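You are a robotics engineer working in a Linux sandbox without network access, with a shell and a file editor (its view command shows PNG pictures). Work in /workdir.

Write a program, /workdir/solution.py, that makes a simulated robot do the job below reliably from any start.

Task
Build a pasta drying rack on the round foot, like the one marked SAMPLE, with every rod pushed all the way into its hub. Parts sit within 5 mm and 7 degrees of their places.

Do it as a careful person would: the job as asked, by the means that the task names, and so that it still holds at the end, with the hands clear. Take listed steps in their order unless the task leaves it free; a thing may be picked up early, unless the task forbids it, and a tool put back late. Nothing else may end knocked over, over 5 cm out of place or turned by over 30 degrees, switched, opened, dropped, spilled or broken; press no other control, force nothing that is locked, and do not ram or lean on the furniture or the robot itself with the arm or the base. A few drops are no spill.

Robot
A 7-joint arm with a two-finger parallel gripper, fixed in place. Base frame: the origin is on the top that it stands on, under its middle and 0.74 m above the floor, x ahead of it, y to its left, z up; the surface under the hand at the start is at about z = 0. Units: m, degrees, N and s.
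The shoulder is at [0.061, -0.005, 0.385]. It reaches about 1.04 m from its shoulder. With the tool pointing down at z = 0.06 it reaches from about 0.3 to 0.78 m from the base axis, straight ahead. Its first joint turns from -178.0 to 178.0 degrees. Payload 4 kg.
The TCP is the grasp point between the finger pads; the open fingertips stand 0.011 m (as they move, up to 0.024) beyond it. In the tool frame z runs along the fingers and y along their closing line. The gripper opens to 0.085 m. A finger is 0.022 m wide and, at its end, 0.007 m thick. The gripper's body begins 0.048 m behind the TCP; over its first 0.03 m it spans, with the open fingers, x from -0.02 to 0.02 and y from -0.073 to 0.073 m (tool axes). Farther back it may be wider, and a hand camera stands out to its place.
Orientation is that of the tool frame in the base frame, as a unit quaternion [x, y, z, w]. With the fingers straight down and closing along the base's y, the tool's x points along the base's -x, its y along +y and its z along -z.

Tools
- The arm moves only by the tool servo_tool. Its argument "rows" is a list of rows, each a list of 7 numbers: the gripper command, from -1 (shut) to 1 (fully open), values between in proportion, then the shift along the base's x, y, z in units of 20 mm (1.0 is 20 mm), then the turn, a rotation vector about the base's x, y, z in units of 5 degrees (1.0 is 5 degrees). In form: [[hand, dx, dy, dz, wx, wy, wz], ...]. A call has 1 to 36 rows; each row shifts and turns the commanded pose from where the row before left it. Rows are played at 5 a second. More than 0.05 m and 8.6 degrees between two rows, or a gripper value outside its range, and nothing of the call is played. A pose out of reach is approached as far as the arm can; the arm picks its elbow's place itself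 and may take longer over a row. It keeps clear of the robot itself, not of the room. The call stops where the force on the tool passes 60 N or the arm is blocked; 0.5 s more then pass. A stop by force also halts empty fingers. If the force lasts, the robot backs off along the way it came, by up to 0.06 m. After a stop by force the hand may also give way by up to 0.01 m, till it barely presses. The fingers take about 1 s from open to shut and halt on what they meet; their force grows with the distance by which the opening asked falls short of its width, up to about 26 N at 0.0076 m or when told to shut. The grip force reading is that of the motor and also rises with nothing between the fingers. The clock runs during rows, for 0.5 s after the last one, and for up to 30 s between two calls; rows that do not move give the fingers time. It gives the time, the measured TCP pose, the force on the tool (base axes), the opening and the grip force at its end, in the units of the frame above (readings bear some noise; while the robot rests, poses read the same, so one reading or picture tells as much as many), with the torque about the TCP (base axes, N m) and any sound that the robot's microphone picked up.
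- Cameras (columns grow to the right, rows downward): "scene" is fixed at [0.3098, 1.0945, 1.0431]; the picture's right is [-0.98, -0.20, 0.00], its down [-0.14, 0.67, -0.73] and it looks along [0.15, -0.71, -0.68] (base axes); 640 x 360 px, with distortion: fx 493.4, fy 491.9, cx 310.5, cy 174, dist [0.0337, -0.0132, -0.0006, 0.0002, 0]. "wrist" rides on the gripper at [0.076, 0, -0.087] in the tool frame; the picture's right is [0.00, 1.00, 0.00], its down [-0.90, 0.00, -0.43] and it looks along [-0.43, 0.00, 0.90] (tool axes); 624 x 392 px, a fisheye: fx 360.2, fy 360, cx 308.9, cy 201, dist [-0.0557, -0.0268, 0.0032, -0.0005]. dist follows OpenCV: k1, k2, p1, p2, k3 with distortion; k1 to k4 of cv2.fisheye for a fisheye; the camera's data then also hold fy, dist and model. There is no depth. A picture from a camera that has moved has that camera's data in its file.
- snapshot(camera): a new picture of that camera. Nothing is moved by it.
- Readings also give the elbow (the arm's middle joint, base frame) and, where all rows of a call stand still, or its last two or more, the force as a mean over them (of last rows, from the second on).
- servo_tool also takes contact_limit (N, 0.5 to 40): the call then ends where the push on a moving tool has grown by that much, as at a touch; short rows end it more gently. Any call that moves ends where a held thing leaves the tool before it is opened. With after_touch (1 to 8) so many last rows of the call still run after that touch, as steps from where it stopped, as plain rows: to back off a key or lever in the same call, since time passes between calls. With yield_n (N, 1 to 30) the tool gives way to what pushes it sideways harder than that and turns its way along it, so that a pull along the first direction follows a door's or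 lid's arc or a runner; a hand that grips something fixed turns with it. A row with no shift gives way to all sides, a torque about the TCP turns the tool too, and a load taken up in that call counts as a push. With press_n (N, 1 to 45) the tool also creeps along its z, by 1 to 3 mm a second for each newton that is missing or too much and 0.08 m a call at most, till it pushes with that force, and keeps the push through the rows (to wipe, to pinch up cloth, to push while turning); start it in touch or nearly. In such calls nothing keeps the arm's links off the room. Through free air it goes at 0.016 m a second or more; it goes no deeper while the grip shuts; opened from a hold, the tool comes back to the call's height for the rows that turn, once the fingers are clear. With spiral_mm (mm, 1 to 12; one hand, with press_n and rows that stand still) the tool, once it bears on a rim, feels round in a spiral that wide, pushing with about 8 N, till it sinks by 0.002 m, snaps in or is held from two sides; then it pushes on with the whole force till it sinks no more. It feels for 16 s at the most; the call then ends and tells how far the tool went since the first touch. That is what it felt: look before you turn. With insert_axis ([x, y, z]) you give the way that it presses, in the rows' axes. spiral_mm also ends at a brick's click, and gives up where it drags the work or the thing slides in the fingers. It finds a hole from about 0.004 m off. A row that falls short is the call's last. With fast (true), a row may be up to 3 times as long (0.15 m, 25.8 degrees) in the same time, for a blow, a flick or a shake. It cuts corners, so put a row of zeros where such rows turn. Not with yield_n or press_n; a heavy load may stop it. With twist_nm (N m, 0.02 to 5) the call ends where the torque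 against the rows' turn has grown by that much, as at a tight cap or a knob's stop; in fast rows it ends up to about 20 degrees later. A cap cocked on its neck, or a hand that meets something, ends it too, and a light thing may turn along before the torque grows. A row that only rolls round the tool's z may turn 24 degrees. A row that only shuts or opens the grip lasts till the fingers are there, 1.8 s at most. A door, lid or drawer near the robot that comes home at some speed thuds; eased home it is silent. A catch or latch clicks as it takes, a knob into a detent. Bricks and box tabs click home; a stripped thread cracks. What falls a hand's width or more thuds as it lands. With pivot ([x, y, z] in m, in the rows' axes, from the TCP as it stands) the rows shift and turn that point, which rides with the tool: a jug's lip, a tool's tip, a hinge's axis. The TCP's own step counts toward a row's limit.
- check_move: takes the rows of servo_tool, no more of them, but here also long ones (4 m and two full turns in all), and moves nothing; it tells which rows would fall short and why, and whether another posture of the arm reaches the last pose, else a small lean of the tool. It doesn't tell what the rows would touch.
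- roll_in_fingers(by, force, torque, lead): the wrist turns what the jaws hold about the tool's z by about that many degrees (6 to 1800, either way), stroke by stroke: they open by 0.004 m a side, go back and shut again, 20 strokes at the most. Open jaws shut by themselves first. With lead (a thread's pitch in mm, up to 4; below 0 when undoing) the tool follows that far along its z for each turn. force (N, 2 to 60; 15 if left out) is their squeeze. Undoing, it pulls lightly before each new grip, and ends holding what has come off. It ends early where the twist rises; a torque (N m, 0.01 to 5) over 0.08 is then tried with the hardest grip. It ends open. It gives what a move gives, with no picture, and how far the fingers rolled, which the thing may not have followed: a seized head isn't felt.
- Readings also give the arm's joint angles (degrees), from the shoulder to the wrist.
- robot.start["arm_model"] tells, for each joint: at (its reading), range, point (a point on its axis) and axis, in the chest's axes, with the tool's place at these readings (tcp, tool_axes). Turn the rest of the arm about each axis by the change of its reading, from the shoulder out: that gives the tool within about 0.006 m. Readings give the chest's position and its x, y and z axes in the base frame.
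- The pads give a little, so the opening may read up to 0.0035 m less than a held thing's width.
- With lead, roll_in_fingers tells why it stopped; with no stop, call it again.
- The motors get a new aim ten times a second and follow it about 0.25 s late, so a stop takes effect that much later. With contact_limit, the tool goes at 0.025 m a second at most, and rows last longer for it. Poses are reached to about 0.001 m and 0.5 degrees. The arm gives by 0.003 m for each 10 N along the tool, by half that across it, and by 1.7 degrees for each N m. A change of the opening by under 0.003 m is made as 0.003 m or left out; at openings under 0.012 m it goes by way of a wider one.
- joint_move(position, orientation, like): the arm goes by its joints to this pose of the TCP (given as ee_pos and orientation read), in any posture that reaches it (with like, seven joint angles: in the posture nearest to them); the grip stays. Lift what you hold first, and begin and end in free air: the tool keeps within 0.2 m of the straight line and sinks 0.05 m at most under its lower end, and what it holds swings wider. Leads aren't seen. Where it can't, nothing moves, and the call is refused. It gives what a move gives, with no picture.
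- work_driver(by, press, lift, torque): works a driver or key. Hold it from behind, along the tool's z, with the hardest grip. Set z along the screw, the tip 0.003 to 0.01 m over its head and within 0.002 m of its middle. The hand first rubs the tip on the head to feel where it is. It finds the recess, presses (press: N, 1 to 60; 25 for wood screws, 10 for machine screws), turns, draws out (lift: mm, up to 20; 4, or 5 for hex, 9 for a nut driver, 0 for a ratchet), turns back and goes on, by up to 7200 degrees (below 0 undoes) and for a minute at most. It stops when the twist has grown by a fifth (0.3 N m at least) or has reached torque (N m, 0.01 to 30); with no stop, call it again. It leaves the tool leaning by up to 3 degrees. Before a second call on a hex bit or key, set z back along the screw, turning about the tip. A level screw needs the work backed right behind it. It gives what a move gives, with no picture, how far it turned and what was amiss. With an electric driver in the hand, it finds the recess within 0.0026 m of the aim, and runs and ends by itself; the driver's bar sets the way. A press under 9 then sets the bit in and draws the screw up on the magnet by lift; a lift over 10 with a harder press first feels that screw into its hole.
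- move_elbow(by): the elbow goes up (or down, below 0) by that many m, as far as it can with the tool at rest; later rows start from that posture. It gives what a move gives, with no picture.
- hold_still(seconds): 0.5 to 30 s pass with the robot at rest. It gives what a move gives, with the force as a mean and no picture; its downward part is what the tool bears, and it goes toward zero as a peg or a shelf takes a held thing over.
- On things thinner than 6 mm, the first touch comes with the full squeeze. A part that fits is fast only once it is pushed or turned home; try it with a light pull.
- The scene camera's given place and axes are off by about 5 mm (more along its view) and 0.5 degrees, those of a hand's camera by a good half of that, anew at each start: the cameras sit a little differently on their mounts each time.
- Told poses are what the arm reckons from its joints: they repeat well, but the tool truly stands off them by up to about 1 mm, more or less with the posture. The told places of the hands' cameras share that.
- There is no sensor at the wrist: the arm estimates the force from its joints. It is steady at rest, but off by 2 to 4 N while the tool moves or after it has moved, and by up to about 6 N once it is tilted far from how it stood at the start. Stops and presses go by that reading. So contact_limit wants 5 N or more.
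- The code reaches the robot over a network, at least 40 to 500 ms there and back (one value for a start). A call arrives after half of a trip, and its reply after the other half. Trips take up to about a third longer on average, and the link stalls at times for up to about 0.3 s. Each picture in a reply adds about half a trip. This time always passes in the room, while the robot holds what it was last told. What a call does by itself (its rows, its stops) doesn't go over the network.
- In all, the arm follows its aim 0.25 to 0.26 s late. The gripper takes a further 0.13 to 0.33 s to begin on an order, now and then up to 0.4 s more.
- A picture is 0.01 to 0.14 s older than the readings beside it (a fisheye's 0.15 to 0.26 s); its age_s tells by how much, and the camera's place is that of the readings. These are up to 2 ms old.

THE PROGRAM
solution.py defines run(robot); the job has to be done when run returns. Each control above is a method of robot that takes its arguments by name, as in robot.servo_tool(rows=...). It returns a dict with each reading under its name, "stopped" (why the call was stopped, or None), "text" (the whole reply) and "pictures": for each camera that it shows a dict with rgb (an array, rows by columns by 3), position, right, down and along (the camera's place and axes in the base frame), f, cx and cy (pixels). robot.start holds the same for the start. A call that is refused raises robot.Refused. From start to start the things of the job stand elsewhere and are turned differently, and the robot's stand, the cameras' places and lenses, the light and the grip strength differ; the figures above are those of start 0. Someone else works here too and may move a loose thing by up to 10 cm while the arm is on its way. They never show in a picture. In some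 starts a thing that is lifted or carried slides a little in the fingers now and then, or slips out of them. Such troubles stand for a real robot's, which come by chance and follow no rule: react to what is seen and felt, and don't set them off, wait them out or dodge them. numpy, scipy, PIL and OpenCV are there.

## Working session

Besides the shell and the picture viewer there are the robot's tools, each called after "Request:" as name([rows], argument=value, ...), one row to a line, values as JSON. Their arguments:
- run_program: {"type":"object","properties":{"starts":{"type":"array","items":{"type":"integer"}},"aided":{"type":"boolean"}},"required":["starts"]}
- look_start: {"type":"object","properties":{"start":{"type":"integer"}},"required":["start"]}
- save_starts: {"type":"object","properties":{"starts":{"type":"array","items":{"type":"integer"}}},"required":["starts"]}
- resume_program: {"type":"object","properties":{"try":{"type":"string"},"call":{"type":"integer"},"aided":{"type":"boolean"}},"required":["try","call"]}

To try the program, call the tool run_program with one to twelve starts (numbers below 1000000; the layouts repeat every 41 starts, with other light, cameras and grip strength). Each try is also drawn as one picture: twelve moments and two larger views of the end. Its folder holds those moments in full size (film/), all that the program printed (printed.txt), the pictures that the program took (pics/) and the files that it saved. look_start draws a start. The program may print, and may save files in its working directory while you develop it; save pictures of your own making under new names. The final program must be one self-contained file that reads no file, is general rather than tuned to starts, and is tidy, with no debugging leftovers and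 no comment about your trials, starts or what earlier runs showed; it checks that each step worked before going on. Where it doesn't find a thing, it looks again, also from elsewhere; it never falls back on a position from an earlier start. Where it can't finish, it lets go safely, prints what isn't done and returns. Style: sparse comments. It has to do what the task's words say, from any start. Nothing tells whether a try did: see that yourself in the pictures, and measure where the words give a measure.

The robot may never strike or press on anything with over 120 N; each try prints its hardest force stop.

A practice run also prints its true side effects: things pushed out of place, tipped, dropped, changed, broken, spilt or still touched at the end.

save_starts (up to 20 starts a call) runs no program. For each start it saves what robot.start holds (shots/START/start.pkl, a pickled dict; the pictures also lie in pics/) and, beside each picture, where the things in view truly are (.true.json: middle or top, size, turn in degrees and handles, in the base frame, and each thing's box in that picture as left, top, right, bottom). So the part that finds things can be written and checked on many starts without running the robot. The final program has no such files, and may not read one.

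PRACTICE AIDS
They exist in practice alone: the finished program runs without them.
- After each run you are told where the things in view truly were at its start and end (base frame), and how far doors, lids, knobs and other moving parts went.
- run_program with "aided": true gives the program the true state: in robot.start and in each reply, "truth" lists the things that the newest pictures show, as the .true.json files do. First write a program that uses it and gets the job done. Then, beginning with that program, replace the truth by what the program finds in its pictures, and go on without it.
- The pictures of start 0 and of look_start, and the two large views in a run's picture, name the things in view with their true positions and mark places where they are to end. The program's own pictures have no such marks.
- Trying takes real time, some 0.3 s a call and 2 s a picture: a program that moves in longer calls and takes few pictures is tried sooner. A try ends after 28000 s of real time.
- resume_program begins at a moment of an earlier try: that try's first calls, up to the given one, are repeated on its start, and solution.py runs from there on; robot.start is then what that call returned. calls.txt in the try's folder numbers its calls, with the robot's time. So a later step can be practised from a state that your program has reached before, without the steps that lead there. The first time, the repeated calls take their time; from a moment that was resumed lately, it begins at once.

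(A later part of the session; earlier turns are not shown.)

View /workdir/pics/a.png

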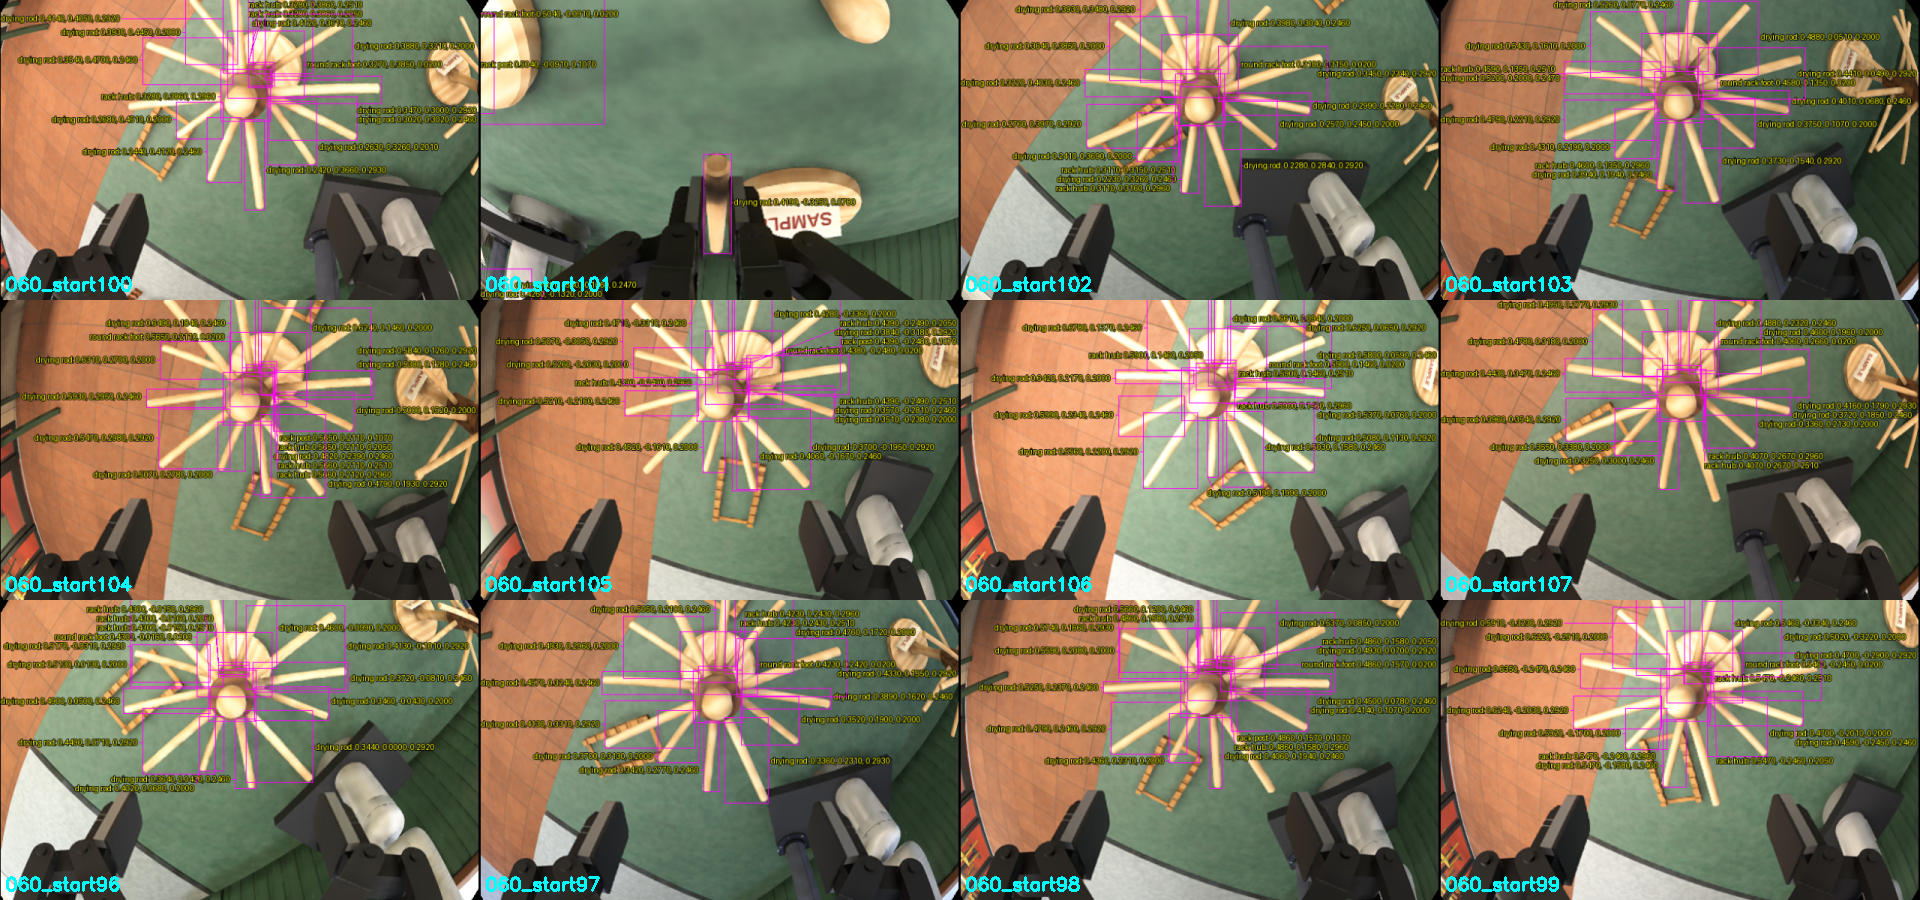

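Request:
run_program(starts=[3,12,19,26,32,37], aided=true)

```text
start 3: the program ran to its end; ended at 2260 s after 964 calls; force stops 0; side effects: dryer knob on the floor; picture: runs/062_start3/film.png
truly, at the start (base frame, m): round rack foot middle [0.431, -0.029, 0.02], turned 96.0 degrees; rack post middle [0.585, -0.102, 0.083], turned -140.0 degrees; rack hub middle [0.623, 0.016, 0.031], turned 21.0 degrees; drying rod middle [0.592, -0.419, 0.018], turned 106.0 degrees; drying rod middle [0.584, -0.39, 0.018], turned 106.0 degrees; drying rod middle [0.575, -0.359, 0.018], turned 106.0 degrees; drying rod middle [0.566, -0.329, 0.018], turned 106.0 degrees; rack hub middle [0.407, 0.127, 0.031], turned 136.0 degrees; drying rod middle [0.557, -0.298, 0.018], turned 106.0 degrees; drying rod middle [0.548, -0.267, 0.018], turned 106.0 degrees; drying rod middle [0.571, 0.221, 0.018], turned 107.0 degrees; drying rod middle [0.561, 0.252, 0.018], turned 107.0 degrees; rack hub middle [0.329, 0.325, 0.031], turned -17.0 degrees; drying rod middle [0.552, 0.282, 0.018], turned 107.0 degrees; drying rod middle [0.542, 0.313, 0.018], turned 107.0 degrees; drying rod middle [0.532, 0.343, 0.018], turned 107.0 degrees
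truly, at the end (base frame, m): round rack foot middle [0.431, -0.029, 0.02], turned 98.0 degrees; rack post middle [0.431, -0.029, 0.107], turned -172.0 degrees; rack hub middle [0.431, -0.029, 0.251], turned 38.0 degrees; drying rod middle [0.513, -0.061, 0.293], turned 69.0 degrees; drying rod middle [0.399, -0.111, 0.293], turned 159.0 degrees; drying rod middle [0.379, 0.042, 0.246], turned 36.0 degrees; drying rod middle [0.5, 0.026, 0.246], turned -51.0 degrees; rack hub middle [0.431, -0.029, 0.205], turned -172.0 degrees; drying rod middle [0.421, 0.058, 0.2], turned 7.0 degrees; drying rod middle [0.518, -0.014, 0.2], turned -79.0 degrees; drying rod middle [0.343, -0.038, 0.2], turned 95.0 degrees; drying rod middle [0.443, -0.117, 0.201], turned -172.0 degrees; rack hub middle [0.431, -0.029, 0.296], turned -22.0 degrees; drying rod middle [0.486, -0.099, 0.246], turned -141.0 degrees; drying rod middle [0.464, 0.053, 0.293], turned -22.0 degrees; drying rod middle [0.349, 0.004, 0.293], turned 67.0 degrees
the knob slipped. | the knob slipped. | a knob was not found. | a knob was not found. | a knob was not found. | a knob was not found. | a knob was not found. | a knob was not found. | Giving up: too many setbacks. | Not in place: knob. | END 2259.6 pics 279

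start 12: the program ran to its end; ended at 1803 s after 930 calls; force stops 0; side effects: dryer hub2 on the floor; dryer hub1 was dropped, not set down; dryer hub2 was dropped, not set down; picture: runs/062_start12/film.png
truly, at the start (base frame, m): round rack foot middle [0.441, 0.088, 0.02], turned 137.0 degrees; rack post middle [0.391, -0.129, 0.083], turned -62.0 degrees; rack hub middle [0.242, 0.315, 0.031], turned -151.0 degrees; drying rod middle [0.569, -0.24, 0.018], turned 91.0 degrees; drying rod middle [0.568, -0.209, 0.018], turned 91.0 degrees; drying rod middle [0.568, -0.177, 0.018], turned 91.0 degrees; drying rod middle [0.567, -0.145, 0.018], turned 91.0 degrees; rack hub middle [0.207, 0.155, 0.031], turned -108.0 degrees; drying rod middle [0.566, -0.113, 0.018], turned 91.0 degrees; drying rod middle [0.565, -0.081, 0.018], turned 91.0 degrees; drying rod middle [0.482, 0.285, 0.018], turned 125.0 degrees; drying rod middle [0.464, 0.311, 0.018], turned 125.0 degrees; rack hub middle [0.379, 0.54, 0.031], turned 91.0 degrees; drying rod middle [0.445, 0.338, 0.018], turned 125.0 degrees; drying rod middle [0.427, 0.364, 0.018], turned 125.0 degrees; drying rod middle [0.409, 0.39, 0.018], turned 125.0 degrees
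truly, at the end (base frame, m): round rack foot middle [0.442, 0.088, 0.02], turned 137.0 degrees; rack post middle [0.442, 0.088, 0.107], turned -43.0 degrees; rack hub middle [0.442, 0.088, 0.251], turned -103.0 degrees; drying rod middle [0.569, -0.242, 0.018], turned 91.0 degrees; drying rod middle [0.568, -0.211, 0.018], turned 91.0 degrees; drying rod middle [0.528, 0.068, 0.246], turned -102.0 degrees; rack hub middle [0.442, 0.088, 0.205], turned -43.0 degrees; drying rod middle [0.38, 0.025, 0.2], turned 135.0 degrees; drying rod middle [0.501, 0.153, 0.2], turned -43.0 degrees; drying rod middle [0.377, 0.148, 0.2], turned 49.0 degrees; drying rod middle [0.461, 0.174, 0.247], turned -12.0 degrees; drying rod middle [0.356, 0.107, 0.247], turned 78.0 degrees; drying rod middle [0.41, 0.389, 0.018], turned 125.0 degrees; drying rod middle [0.391, 0.416, 0.018], turned 125.0 degrees; rack knob middle [0.311, 0.465, 0.02], turned 33.0 degrees; rod holder middle [0.437, 0.35, 0.009], turned 125.0 degrees
the hub slipped. | the hub slipped. | the rod slipped. | the hub slipped. | a hub was not found. | a hub was not found. | a hub is not where it was. | a hub was not found. | a hub was not found. | a hub was not found. | a hub was not found. | Giving up: too many setbacks. | Not in place: hub, a rod of hub 3, a rod of hub 3, a rod of hub 3, a rod of hub 3, knob. | END 1803.3 pics 296

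start 19: the program ran to its end; ended at 1190 s after 607 calls; force stops 0; side effects: none; picture: runs/062_start19/film.png
truly, at the start (base frame, m): round rack foot middle [0.5, -0.104, 0.02], turned 121.0 degrees; rack post middle [0.662, -0.173, 0.083], turned 8.0 degrees; rack hub middle [0.649, -0.084, 0.031], turned -174.0 degrees; drying rod middle [0.717, -0.412, 0.018], turned 89.0 degrees; drying rod middle [0.718, -0.382, 0.018], turned 89.0 degrees; drying rod middle [0.719, -0.35, 0.018], turned 89.0 degrees; drying rod middle [0.719, -0.318, 0.018], turned 89.0 degrees; rack hub middle [0.603, 0.144, 0.031], turned -109.0 degrees; drying rod middle [0.72, -0.286, 0.018], turned 89.0 degrees; drying rod middle [0.721, -0.254, 0.018], turned 89.0 degrees; drying rod middle [0.483, 0.188, 0.018], turned 124.0 degrees; drying rod middle [0.465, 0.215, 0.018], turned 124.0 degrees; rack hub middle [0.339, -0.121, 0.031], turned 35.0 degrees; drying rod middle [0.447, 0.241, 0.018], turned 124.0 degrees; drying rod middle [0.43, 0.268, 0.018], turned 124.0 degrees; drying rod middle [0.412, 0.294, 0.018], turned 124.0 degrees
truly, at the end (base frame, m): round rack foot middle [0.498, -0.02, 0.02], turned 123.0 degrees; rack post middle [0.498, -0.02, 0.107], turned -57.0 degrees; rack hub middle [0.498, -0.02, 0.205], turned 123.0 degrees; drying rod middle [0.503, -0.108, 0.293], turned -177.0 degrees; drying rod middle [0.493, 0.068, 0.293], turned 5.0 degrees; drying rod middle [0.41, -0.025, 0.292], turned 95.0 degrees; drying rod middle [0.586, -0.013, 0.292], turned -84.0 degrees; rack hub middle [0.498, -0.02, 0.251], turned 153.0 degrees; drying rod middle [0.539, 0.058, 0.246], turned -27.0 degrees; drying rod middle [0.577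, -0.059, 0.246], turned -115.0 degrees; drying rod middle [0.546, -0.094, 0.2], turned -147.0 degrees; drying rod middle [0.45, 0.054, 0.2], turned 33.0 degrees; rack hub middle [0.499, -0.02, 0.296], turned -87.0 degrees; drying rod middle [0.572, 0.029, 0.2], turned -57.0 degrees; drying rod middle [0.424, -0.068, 0.2], turned 124.0 degrees; drying rod middle [0.42, 0.02, 0.246], turned 63.0 degrees
the fingers missed the foot. | the rod slid in the fingers. | The rack is built. | END 1189.3 pics 152

start 26: the program ran to its end; ended at 1201 s after 641 calls; force stops 0; side effects: none; picture: runs/062_start26/film.png
truly, at the start (base frame, m): round rack foot middle [0.399, 0.01, 0.02], turned 3.0 degrees; rack post middle [0.268, -0.058, 0.083], turned -52.0 degrees; rack hub middle [0.53, -0.134, 0.031], turned -167.0 degrees; drying rod middle [0.485, -0.481, 0.018], turned 99.0 degrees; drying rod middle [0.48, -0.451, 0.018], turned 99.0 degrees; drying rod middle [0.475, -0.42, 0.018], turned 99.0 degrees; drying rod middle [0.47, -0.388, 0.018], turned 99.0 degrees; rack hub middle [0.559, -0.016, 0.031], turned 104.0 degrees; drying rod middle [0.466, -0.356, 0.018], turned 99.0 degrees; drying rod middle [0.461, -0.325, 0.018], turned 99.0 degrees; drying rod middle [0.434, 0.221, 0.018], turned 82.0 degrees; drying rod middle [0.438, 0.253, 0.018], turned 82.0 degrees; rack hub middle [0.154, 0.235, 0.031], turned 2.0 degrees; drying rod middle [0.442, 0.285, 0.018], turned 82.0 degrees; drying rod middle [0.447, 0.316, 0.018], turned 82.0 degrees; drying rod middle [0.451, 0.348, 0.018], turned 82.0 degrees
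truly, at the end (base frame, m): round rack foot middle [0.46, 0.075, 0.02], turned 11.0 degrees; rack post middle [0.459, 0.075, 0.107], turned 11.0 degrees; rack hub middle [0.46, 0.075, 0.205], turned 11.0 degrees; drying rod middle [0.485, -0.482, 0.018], turned 99.0 degrees; drying rod middle [0.48, -0.452, 0.018], turned 99.0 degrees; drying rod middle [0.475, -0.42, 0.018], turned 99.0 degrees; drying rod middle [0.471, -0.389, 0.018], turned 99.0 degrees; rack hub middle [0.459, 0.074, 0.251], turned 130.0 degrees; drying rod middle [0.516, 0.007, 0.246], turned -139.0 degrees; drying rod middle [0.403, 0.142, 0.246], turned 40.0 degrees; drying rod middle [0.546, 0.091, 0.2], turned -80.0 degrees; drying rod middle [0.373, 0.058, 0.2], turned 101.0 degrees; rack hub middle [0.144, -0.078, 0.028], turned 174.0 degrees; drying rod middle [0.442, 0.161, 0.2], turned 12.0 degrees; drying rod middle [0.476, -0.012, 0.2], turned -169.0 degrees; drying rod middle [0.528, 0.13, 0.246], turned -51.0 degrees
the hub slipped. | the hub slipped. | the hub slipped. | the hub slipped. | the hub slipped. | the hub is out of reach. | the hub is out of reach. | the hub is out of reach. | the hub is out of reach. | the hub is out of reach. | the hub is out of reach. | the hub is out of reach. | Giving up: too many setbacks. | Not in place: hub, a rod of hub 3, a rod of hub 3, a rod of hub 3, a rod of hub 3, knob. | END 1200.8 pics 204

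start 32: the program ran to its end; ended at 3147 s after 1481 calls; force stops 0; side effects: dryer rod5 on the floor; picture: runs/062_start32/film.png
truly, at the start (base frame, m): round rack foot middle [0.555, 0.038, 0.02], turned 157.0 degrees; rack post middle [0.77, 0.073, 0.083], turned 127.0 degrees; rack hub middle [0.552, 0.222, 0.031], turned -23.0 degrees; drying rod middle [0.822, -0.183, 0.018], turned 144.0 degrees; drying rod middle [0.798, -0.165, 0.018], turned 144.0 degrees; drying rod middle [0.772, -0.146, 0.018], turned 144.0 degrees; drying rod middle [0.746, -0.127, 0.018], turned 144.0 degrees; rack hub middle [0.332, -0.002, 0.031], turned 60.0 degrees; drying rod middle [0.721, -0.108, 0.018], turned 144.0 degrees; drying rod middle [0.695, -0.089, 0.018], turned 144.0 degrees; drying rod middle [0.344, 0.289, 0.018], turned 159.0 degrees; drying rod middle [0.314, 0.301, 0.018], turned 159.0 degrees; rack hub middle [0.422, 0.156, 0.031], turned -77.0 degrees; drying rod middle [0.285, 0.312, 0.018], turned 159.0 degrees; drying rod middle [0.255, 0.323, 0.018], turned 159.0 degrees; drying rod middle [0.225, 0.335, 0.018], turned 159.0 degrees
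truly, at the end (base frame, m): round rack foot middle [0.555, 0.038, 0.02], turned 158.0 degrees; rack post middle [0.556, 0.038, 0.107], turned 158.0 degrees; rack hub middle [0.555, 0.038, 0.251], turned 9.0 degrees; drying rod middle [0.569, -0.049, 0.246], turned -170.0 degrees; drying rod middle [0.637, 0.004, 0.2], turned -112.0 degrees; drying rod middle [0.474, 0.072, 0.2], turned 68.0 degrees; drying rod middle [0.59, 0.119, 0.2], turned -23.0 degrees; rack hub middle [0.555, 0.038, 0.296], turned 39.0 degrees; drying rod middle [0.523, -0.043, 0.2], turned 158.0 degrees; drying rod middle [0.538, 0.125, 0.246], turned 12.0 degrees; drying rod middle [0.468, 0.026, 0.246], turned 98.0 degrees; rack hub middle [0.555, 0.038, 0.205], turned -22.0 degrees; drying rod middle [0.643, 0.051, 0.246], turned -83.0 degrees; drying rod middle [0.5, 0.107, 0.292], turned -141.0 degrees; drying rod middle [0.61, -0.03, 0.293], turned 38.0 degrees; drying rod middle [0.486, -0.017, 0.292], turned 128.0 degrees
the fingers missed the knob. | the post slipped. | the post could not be stood up. | the rod slipped. | the fingers missed the rod. | the fingers missed the rod. | a rod is not where it was. | the fingers missed the rod. | a rod is not where it was. | the fingers missed the rod. | a rod is not where it was. | a rod is not where it was. | a rod is not where it was. | a rod is not where it was. | a rod is not where it was. | a rod was not found. | the rod slipped. | a rod was not found. | the rod is out of reach. | the rod is out of reach. | the rod is out of reach. | the rod is out of reach. | the rod is out of reach. | the rod is out of reach. | the rod is out of reach. | Giving up: too many setbacks. | Not in place: a rod of hub 3, knob. | END 3147.4 pics 468

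start 37: the program ran to its end; ended at 1103 s after 626 calls; force stops 0; side effects: none; picture: runs/062_start37/film.png
truly, at the start (base frame, m): round rack foot middle [0.412, 0.156, 0.02], turned -150.0 degrees; rack post middle [0.604, -0.004, 0.083], turned -164.0 degrees; rack hub middle [0.439, 0.354, 0.031], turned 83.0 degrees; drying rod middle [0.744, 0.062, 0.018], turned 143.0 degrees; drying rod middle [0.719, 0.08, 0.018], turned 143.0 degrees; drying rod middle [0.694, 0.099, 0.018], turned 143.0 degrees; drying rod middle [0.668, 0.118, 0.018], turned 143.0 degrees; rack hub middle [0.171, 0.116, 0.031], turned -132.0 degrees; drying rod middle [0.642, 0.137, 0.018], turned 143.0 degrees; drying rod middle [0.616, 0.156, 0.018], turned 143.0 degrees; drying rod middle [0.205, 0.357, 0.018], turned 118.0 degrees; drying rod middle [0.19, 0.386, 0.018], turned 118.0 degrees; rack hub middle [0.304, 0.311, 0.031], turned 157.0 degrees; drying rod middle [0.175, 0.414, 0.018], turned 118.0 degrees; drying rod middle [0.159, 0.442, 0.018], turned 118.0 degrees; drying rod middle [0.144, 0.47, 0.018], turned 118.0 degrees
truly, at the end (base frame, m): round rack foot middle [0.412, 0.156, 0.02], turned -150.0 degrees; rack post middle [0.412, 0.156, 0.107], turned -151.0 degrees; rack hub middle [0.412, 0.156, 0.205], turned 29.0 degrees; drying rod middle [0.488, 0.111, 0.246], turned -121.0 degrees; drying rod middle [0.369, 0.08, 0.246], turned 153.0 degrees; drying rod middle [0.457, 0.08, 0.2], turned -149.0 degrees; drying rod middle [0.37, 0.234, 0.2], turned 29.0 degrees; rack hub middle [0.413, 0.157, 0.296], turned -91.0 degrees; drying rod middle [0.336, 0.112, 0.2], turned 121.0 degrees; drying rod middle [0.488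, 0.201, 0.2], turned -59.0 degrees; drying rod middle [0.456, 0.233, 0.247], turned -30.0 degrees; drying rod middle [0.337, 0.202, 0.246], turned 60.0 degrees; rack hub middle [0.412, 0.157, 0.251], turned 149.0 degrees; drying rod middle [0.414, 0.245, 0.292], turned -1.0 degrees; drying rod middle [0.411, 0.069, 0.292], turned 179.0 degrees; drying rod middle [0.324, 0.159, 0.292], turned 89.0 degrees
the fingers missed the hub. | the hub slipped. | The rack is built. | END 1102.3 pics 145
```

```bash
cd /workdir && for s in 3 12 26 32; do echo "== $s"; grep -n -A1 "INJECT" runs/062_start$s/log.txt | grep -v '^--' | cut -c1-150; done; echo; grep -n "Setback\|fit_fallen\|^> identify\|^  pick\|^> shift" runs/062_start32/log.txt | awk '/post slipped/{f=1} f' | cut -c1-165 | grep -v "pick rod.*18\. *\]" | head -60
```

```text
== 3
235: INJECT hub call 214
236-    play False injected miss [-0.2  0.3  0.1] pose [ 67.9 -21.8   0. ] F [-2.3, -1.6, -0.9] [1.7, 24.8, -12.9, 102.2, 24.7, 69.1, 41.9]
641: INJECT knob call 451
642-    play False injected miss [88.  -0.6 -7.2] pose [-82.   -7.5   0. ] F [0.3, -0.4, -0.9] [-1.0, 23.3, 2.1, 81.8, -7.6, 78.7, -59.2]
713: INJECT knob call 512
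714-    play False injected miss [-0.2  0.4 -0.3] pose [107.6  13.6  -5.2] F [0.2, -0.3, -1.3] [2.6, 59.6, -19.5, 64.8, 3.4, 53.2, 94.1]
== 12
56: INJECT hub call 102
57-    play False injected miss [-46.6  16.6 -50. ] pose [ 59.2 -22.2   0. ] F [-2.1, 0.4, -1.4] [37.7, 27.2, 4.3, 110.2, 1.7, 64.8, 8.2]
135: INJECT hub call 167
136-    play False injected miss [ -3.1 -11.7  -0.8] pose [77.1  7.4  0. ] F [-1.2, -2.0, 0.5] [33.4, 18.5, 36.3, 111.2, -22.6, 54.5, 91.8]
335: INJECT rod call 313
336-    play False injected miss [  6.2   7.8 -40.8] pose [-25.6   0.1   0. ] F [-0.9, 0.5, -0.2] [37.4, 31.5, 4.3, 92.2, -4.4, 54.5, -44.1]
696: INJECT hub call 536
697-    play False injected miss [-30.7  98.8   0.3] pose [117.2   0.2   0. ] F [-1.7, 1.8, 1.1] [22.0, 28.8, -27.7, 73.1, 12.7, 81.2, 56.2]
== 26
60: INJECT hub call 111
61-    play False injected miss [-0.  -0.4 -0.2] pose [41.2 -0.1  0. ] F [0.4, 1.1, 0.0] [-5.2, 16.5, -14.4, 111.0, 4.9, 53.0, 29.7]
88: INJECT hub call 176
89-    play False injected miss [ 0.7 -0.2 16.6] pose [41.2 -0.1  0. ] F [-0.9, 0.2, -0.9] [-11.2, 16.0, -22.1, 108.8, 7.4, 56.6, 27.0]
276: INJECT hub call 336
277-    play False injected miss [-0.3  0.6 -0.1] pose [  1.6 -22.5   0. ] F [-1.7, 0.0, 0.3] [-27.3, 36.3, -0.2, 120.7, 15.7, 43.9, 15.4]
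302: INJECT hub call 372
303-    play False injected miss [ -48.   -36.3 -125.2] pose [ 46.2 -15.    0. ] F [0.2, 1.8, 0.8] [-26.9, 21.8, -8.7, 118.5, 16.1, 52.8, 28.2]
536: INJECT hub call 542
537-    play False injected miss [-12.7  53.7  39.9] pose [101.3 -14.8   0. ] F [-0.4, 0.8, 1.6] [2.8, 16.8, -26.7, 86.8, 21.6, 83.5, 67.7]
== 32
55: INJECT post call 105
56-    play False injected miss [-0.1 -0.  -0.8] pose [34.6 15.   0. ] F [-0.9, 0.7, -0.3] [-0.7, 52.9, -5.9, 53.8, -3.9, 60.8, 33.8]
244: INJECT rod call 250
245-    play False injected miss [ 0.3 -0.5  0.4] pose [-54.4   7.5  -3.4] F [-1.2, 0.3, -0.5] [19.0, 45.4, 23.3, 62.7, -8.4, 73.0, -54.1]
1063: INJECT rod call 1102
1064-    play False injected miss [ -0.6   0.7 -14.1] pose [68.8  0.  10. ] F [-2.2, -0.2, -1.0] [33.3, 46.6, -9.2, 106.2, -3.3, 32.3, 31.9]

57:Setback: the post slipped out of the fingers.
64:> identify post [0.7642 0.0683 0.1543] t=215
65:    fit_fallen post [v39,v40] [0.7642 0.0683 0.    ] -> [0.8381,post[794.4  52.   18.1]y61.4] (array([ 0.88, -0.48,  0.02]), '')
66:    fit_fallen post [v41,v42] [0.8646 0.0136 0.    ] -> [0.8800,post[794.3  53.4  19. ]y61.5] (array([ 0.88, -0.48,  0.  ]), '')
68:> shift post[794.3  53.4  19. ]y61.5 [[ 0.295 -0.165  0.   ],[ 0.43 -0.15  0.  ],[ 0.325 -0.24   0.   ]] t=237
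86:  pick post[794.6  53.6  19. ]y61.4 f -> None w=0.0268 pose=[  0.858   0.016   0.034 151.435 -22.5   -10.   ] q=[-1.3, 76.6, -11.0, 47.1, 23.7, 33.8, 133.4] post[
96:> shift post[473.2 -82.9  20. ]y-32.4 [[ 0.295 -0.165  0.   ],[ 0.43 -0.15  0.  ],[ 0.325 -0.24   0.   ]] t=276
113:  pick post[470.9 -82.   20. ]y-32.7 f -> None w=0.0268 pose=[  0.431  -0.144   0.035  57.256 -22.5     0.   ] q=[4.9, 56.5, 15.9, 108.3, 14.5, 27.6, 49.2] post[
122:> shift post[472.8 -82.4  20. ]y-32.3 [[ 0.295 -0.165  0.   ],[ 0.43 -0.15  0.  ],[ 0.325 -0.24   0.   ]] t=296
139:  pick post[476.  -84.6  20. ]y-32.5 f -> None w=0.0268 pose=[  0.435  -0.149   0.035  57.543 -15.      0.   ] q=[-3.4, 53.7, 11.2, 110.6, 13.0, 22.5, 55.8] post
148:Setback: the post could not be stood up.
154:> shift post[ 288.  -244.8   20. ]y175.1 [[ 0.295 -0.165  0.   ],[ 0.43 -0.15  0.  ],[ 0.325 -0.24   0.   ]] t=339
172:  pick post[ 287.5 -245.7   20. ]y174.8 f -> None w=0.0268 pose=[  0.302  -0.156   0.037 -95.212  30.    -20.   ] q=[13.9, 60.5, 21.2, 124.1, 28.3, 21.1, -118.1]
185:  pick post[ 294.6 -164.3    0. ]y59.1 f -> None w=0.0161 pose=[   0.295   -0.164    0.176 -120.939    0.       0.   ] q=[-27.1, 22.3, 10.2, 134.6, -9.4, 23.5, -
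200:  pick hub[422.1 154.8  -0. ]y11.6 f -> None w=0.0161 pose=[ 0.423  0.156  0.073 41.649 -7.5    0.   ] q=[15.9, 48.8, -13.1, 108.7, 22.3, 32.7, -3.3] hub[ 7.5  0
246:Setback: the rod slipped out of the fingers.
253:> identify rod [0.6485 0.0556 0.2719] t=474
254:    fit_fallen rod [v72,v73] [0.6485 0.0556 0.    ] -> [0.5769,rod[552.4  35.4   8. ]y153.8] (array([-0.89,  0.44,  0.11]), '')
256:    fit_fallen rod [v74,v75] [0.5524 0.0354 0.    ] -> [0.0000,None] 
257:> identify rod [ 0.5553  0.0364 -0.    ] t=529
258:    fit_fallen rod [v83,v84] [0.5553 0.0364 0.    ] -> [0.5435,rod[550.4  25.2  19.8]y152.0] (array([-0.88,  0.47,  0.05]), '')
259:    fit_fallen rod [v85,v86] [0.5504 0.0252 0.    ] -> [0.4706,rod[554.3  26.1  29.5]y153.3] (array([-0.89,  0.45, -0.13]), '')
260:> identify rod [ 0.757 -0.139  0.018] t=559
261:    fit_fallen rod [v87,v88] [ 0.757 -0.139  0.   ] -> [0.3889,rod[ 780.6 -108.1   32.3]y141.2] (array([-0.77,  0.62, -0.18]), '')
262:> identify rod [0.268 0.317 0.018] t=571
263:    fit_fallen rod [v89,v90] [0.268 0.317 0.   ] -> [0.6429,rod[406.6 418.    2.7]y147.0] (array([-0.84,  0.54, -0.02]), '')
264:    fit_fallen rod [v91,v92] [0.4066 0.418  0.    ] -> [0.5806,rod[311.9 480.9   6.2]y148.8] (array([-0.85,  0.51, -0.15]), '')
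294:Setback: the fingers missed the rod.
301:> identify rod [0.3077 0.4873 0.0062] t=627
302:    fit_fallen rod [v97,v98] [0.3077 0.4873 0.    ] -> [0.5844,rod[400.  426.3  24.2]y146.6] (array([-0.82,  0.54,  0.17]), '')
303:    fit_fallen rod [v99,v100] [0.4    0.4263 0.    ] -> [0.6172,rod[277.3 502.8   3.8]y145.7] (array([-0.82,  0.56,  0.14]), '')
335:Setback: the fingers missed the rod.
342:> identify rod [0.2709 0.5053 0.0038] t=681
343:    fit_fallen rod [v105,v106] [0.2709 0.5053 0.    ] -> [0.6000,rod[211.3 544.2   4.8]y149.3] (array([-0.84,  0.5 , -0.18]), '')
345:    fit_fallen rod [v107,v108] [0.2113 0.5442 0.    ] -> [0.6049,rod[129.6 595.3   5.5]y147.3] (array([-0.84,  0.54, -0.  ]), '')
374:Setback: a rod is not where it was.
381:> identify rod [0.1296 0.5953 0.0055] t=733
383:    fit_fallen rod [v113,v114] [0.1296 0.5953 0.    ] -> [0.5072,rod[177.7 566.5  10.8]y146.9] (array([-0.84,  0.55,  0.05]), '')
384:    fit_fallen rod [v115,v116] [0.1777 0.5665 0.    ] -> [0.4868,rod[289.1 494.9   7.5]y147.4] (array([-0.84,  0.54, -0.  ]), '')
385:> identify rod [ 0.4971 -0.268   0.    ] t=798
387:    fit_fallen rod [v124,v125] [ 0.4971 -0.268   0.    ] -> [0.0000,None] 
388:> identify rod [ 0.5554  0.0364 -0.    ] t=815
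390:    fit_fallen rod [v126,v127] [0.5554 0.0364 0.    ] -> [0.6250,rod[538.7   6.7   0.2]y153.8] (array([-0.9 ,  0.44, -0.01]), '')
391:    fit_fallen rod [v128,v129] [0.5387 0.0067 0.    ] -> [0.0000,None] 
392:> identify rod [ 0.757 -0.139  0.018] t=846
393:    fit_fallen rod [v130,v131] [ 0.757 -0.139  0.   ] -> [0.4091,rod[ 769.7 -108.3   30.9]y138.6] (array([-0.74,  0.65, -0.19]), '')
394:> identify rod [0.268 0.317 0.018] t=858
396:    fit_fallen rod [v132,v133] [0.268 0.317 0.   ] -> [0.5862,rod[351.4 444.6  28.5]y150.7] (array([-0.86,  0.48,  0.14]), '')
397:    fit_fallen rod [v134,v135] [0.3514 0.4446 0.    ] -> [0.6216,rod[301.3 489.9  32.5]y146.9] (array([-0.83,  0.54,  0.17]), '')
481:Setback: the fingers missed the rod.
489:> identify rod [0.2999 0.4872 0.0325] t=981
490:    fit_fallen rod [v148,v149] [0.2999 0.4872 0.    ] -> [0.6574,rod[231.4 532.    9.5]y146.6] (array([-0.83,  0.55,  0.07]), '')
491:    fit_fallen rod [v150,v151] [0.2314 0.532  0.    ] -> [0.4891,rod[224.3 542.2  20.5]y146.6] (array([-0.83,  0.55,  0.11]), '')
492:> identify rod [ 0.5557  0.0367 -0.    ] t=1041
494:    fit_fallen rod [v159,v160] [0.5557 0.0367 0.    ] -> [0.7097,rod[548.2  26.5  22.9]y154.2] (array([-0.9 ,  0.43, -0.08]), '')
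495:    fit_fallen rod [v161,v162] [0.5482 0.0265 0.    ] -> [0.5143,rod[554.2  25.6  30. ]y153.8] (array([-0.89,  0.44, -0.13]), '')
496:> identify rod [ 0.757 -0.139  0.018] t=1073
497:    fit_fallen rod [v163,v164] [ 0.757 -0.139  0.   ] -> [0.0000,None] 
498:> identify rod [0.268 0.317 0.018] t=1085
500:    fit_fallen rod [v165,v166] [0.268 0.317 0.   ] -> [0.5570,rod[345.7 451.5  16.9]y147.4] (array([-0.84,  0.54,  0.  ]), '')
```

```bash
cd /workdir && wc -l src/* && cat dev/build.sh && grep -n "def " src/p5_job.py src/p2c_fit.py src/p2b_find.py
```

```text
  136 src/p1_base.py
   77 src/p2_cam.py
  149 src/p2b_find.py
  272 src/p2c_fit.py
  333 src/p3_kin.py
   90 src/p4_arm.py
  955 src/p5_job.py
 2012 total
cd /workdir; export LC_ALL=C; cat src/p1_base.py src/p2_cam.py src/p2b_find.py src/p2c_fit.py src/p3_kin.py src/p4_arm.py src/p5_job.py > solution.py
[ "$1" = final ] || cat dev/debug.py $2 >> solution.py
python -c "import ast;ast.parse(open('solution.py').read())"; wc -l solution.py
src/p5_job.py:6:    def __init__(self, robot):
src/p5_job.py:19:    def parts(self):
src/p5_job.py:22:    def wall(self):
src/p5_job.py:28:    def in_reach(self, spot):
src/p5_job.py:31:    def room(self, without=(), extra=()):
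src/p5_job.py:36:    def clutter(self, without):
src/p5_job.py:42:    def hand(self):
src/p5_job.py:45:    def carried(self):
src/p5_job.py:48:    def variety(self, count):
src/p5_job.py:52:    def check_hold(self):
src/p5_job.py:58:    def go(self, pose):
src/p5_job.py:74:    def go_to_best(self, poses, cost, excuse):
src/p5_job.py:83:    def line(self, pose, step=0.02, rest=0, **options):
src/p5_job.py:88:    def trace(self, poses):
src/p5_job.py:92:    def look(self):
src/p5_job.py:102:    def look_at(self, point, distance, turns=(0, -45, 45)):
src/p5_job.py:116:    def look_twice(self, point, distance):
src/p5_job.py:119:    def overlook(self, direction, pitch):
src/p5_job.py:124:    def without_known(self, views):
src/p5_job.py:133:    def of_kind(self, kind):
src/p5_job.py:136:    def taken(self, but=None):
src/p5_job.py:145:    def survey(self):
src/p5_job.py:166:    def note_cradles(self, cradles):
src/p5_job.py:173:    def refresh(self, part, views, radius=0.13):
src/p5_job.py:185:    def refresh_lying(part, view):
src/p5_job.py:191:    def inspect(self, part):
src/p5_job.py:198:    def identify(self, kind, spot):
src/p5_job.py:211:    def seek(self, kind, near=None):
src/p5_job.py:213:        def places():
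src/p5_job.py:229:    def loss(self, part, excuse):
src/p5_job.py:235:    def confirm(self, part):
src/p5_job.py:241:    def take_stock(self):
src/p5_job.py:264:    def pick_costs(self, part, angles, extra=()):
src/p5_job.py:273:    def feel(self, view):
src/p5_job.py:295:    def pick(self, part, costs):
src/p5_job.py:325:    def lift(self):
src/p5_job.py:331:    def let_go(self):
src/p5_job.py:341:    def place_costs(self, part, angles, ways, extra=()):
src/p5_job.py:353:    def retake_cost(self, part):
src/p5_job.py:361:    def seat_costs(poses, room, width):
src/p5_job.py:365:    def free_spots(self, part, margin):
src/p5_job.py:376:    def parking(self, part):
src/p5_job.py:389:    def lower(self, ways):
src/p5_job.py:402:    def set_down(self, spots):
src/p5_job.py:412:    def slot_poses(self, held):
src/p5_job.py:417:    def put_away(self):
src/p5_job.py:425:    def lower_anyhow(self):
src/p5_job.py:433:    def shift(self, part, spots):
src/p5_job.py:442:    def rack_plan(foot):
src/p5_job.py:451:    def site_cost(self, foot):
src/p5_job.py:461:    def better_site(self, foot):
src/p5_job.py:467:    def place_foot(self):
src/p5_job.py:483:    def clear_site(self):
src/p5_job.py:491:            def cost_at(spot):
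src/p5_job.py:507:    def seat_choice(self, part, angles, seat, extra=()):
src/p5_job.py:512:    def refresh_top(self, views):
src/p5_job.py:521:    def rack_moved(self, top_place, turn=0.):
src/p5_job.py:526:    def sight(self, pose):
src/p5_job.py:535:    def fetch(self, part, costs):
src/p5_job.py:543:    def add_part(self, kind):
src/p5_job.py:573:    def find_socket(self, point, heading):
src/p5_job.py:578:        def trials():
src/p5_job.py:598:    def straighten(self):
src/p5_job.py:604:    def find_seated(self, part):
src/p5_job.py:623:    def find_cocked(self, seat, views):
src/p5_job.py:631:    def press_down(self, part):
src/p5_job.py:647:    def take_rod(self, home):
src/p5_job.py:651:        def costs(_, angles):
src/p5_job.py:654:        def rating(rod):
src/p5_job.py:665:    def retrieve(self, rod):
src/p5_job.py:675:    def rod_pose(self, key, angles, out, up=0., side=0., dip=0.):
src/p5_job.py:681:    def add_rod(self, key):
src/p5_job.py:706:    def enter_hole(self, hub, pose_at):
src/p5_job.py:718:    def rock(self, pose_at, start, end, up, swing, dip=1.):
src/p5_job.py:723:    def push_home(self, hub, pose_at):
src/p5_job.py:733:    def draw_out(self, hub, pose_at):
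src/p5_job.py:743:    def tip_gap(self, hub, needed=0.3):
src/p5_job.py:753:    def home(self, key):
src/p5_job.py:756:    def offset(self, key):
src/p5_job.py:762:    def is_home(self, key):
src/p5_job.py:765:    def find_spoke(self, key, views):
src/p5_job.py:780:    def check_spoke(self, key, views):
src/p5_job.py:785:    def straddle(self, key, side, travel=0.):
src/p5_job.py:795:    def unstraddle(self):
src/p5_job.py:800:    def align(self, key, overshoot):
src/p5_job.py:806:    def push_in(self, key):
src/p5_job.py:824:    def find_rack(self):
src/p5_job.py:836:    def right_stack(self, foot):
src/p5_job.py:849:    def check_rack(self):
src/p5_job.py:862:    def on_rack(self, part):
src/p5_job.py:874:    def free_hand(self):
src/p5_job.py:887:    def recover(self):
src/p5_job.py:896:    def attempt(self, step):
src/p5_job.py:908:    def pending(self):
src/p5_job.py:913:    def advance(self):
src/p5_job.py:924:    def finish(self):
src/p5_job.py:935:    def build(self):
src/p5_job.py:946:def run(robot):
src/p2c_fit.py:8:def outline(kind, eye):
src/p2c_fit.py:36:def peg_outline(kind, eye):
src/p2c_fit.py:50:def contrast(view, points, tangents, offsets):
src/p2c_fit.py:60:def peg_turn(kind, views, p, R=np.eye(3)):
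src/p2c_fit.py:73:def fit(kind, views, place, spread, widths=(10, 6, 3, 2, 1.5, 1.5), peg=False, start=0., upto=np.inf):
src/p2c_fit.py:97:        def misses(x):
src/p2c_fit.py:112:def measure(part, views, shift, turn, axes=np.eye(3), pivot=None, starts=((0, 0, 0),), **options):
src/p2c_fit.py:116:    def place(x):
src/p2c_fit.py:130:def end_shift(rod, views, way, reach=0.012):
src/p2c_fit.py:148:def length_shift(rod, view):
src/p2c_fit.py:161:def fit_lying(part, view):
src/p2c_fit.py:176:def fit_standing(kind, views, p):
src/p2c_fit.py:185:def fallen_guesses(kind, view, spot, count=4):
src/p2c_fit.py:214:def socket_is_up(part, views):
src/p2c_fit.py:222:def fit_fallen(kind, views, spot):
src/p2c_fit.py:244:def hanging(home, out, swing=0.):
src/p2c_fit.py:250:def fit_spoke(home, views):
src/p2c_fit.py:262:def fit_mount(views, foot):
src/p2c_fit.py:264:    def place(x):
src/p2b_find.py:5:def silhouette(kind):
src/p2b_find.py:19:def likeness(kind, views, spots):
src/p2b_find.py:42:def table_spots(step):
src/p2b_find.py:47:def find_standing(kind, views, count=1, taken=(), around=None):
src/p2b_find.py:72:def share_of(views, name, points):
src/p2b_find.py:78:def find_sample(views):
src/p2b_find.py:92:def plan_view(views, z, origin, shape, step):
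src/p2b_find.py:104:def best_matches(picture, pattern, size, step, count, apart):
src/p2b_find.py:123:def cradle_pattern(along, across):
src/p2b_find.py:129:def find_cradles(views):
src/p2b_find.py:137:def stray_wood(kind, views):
```

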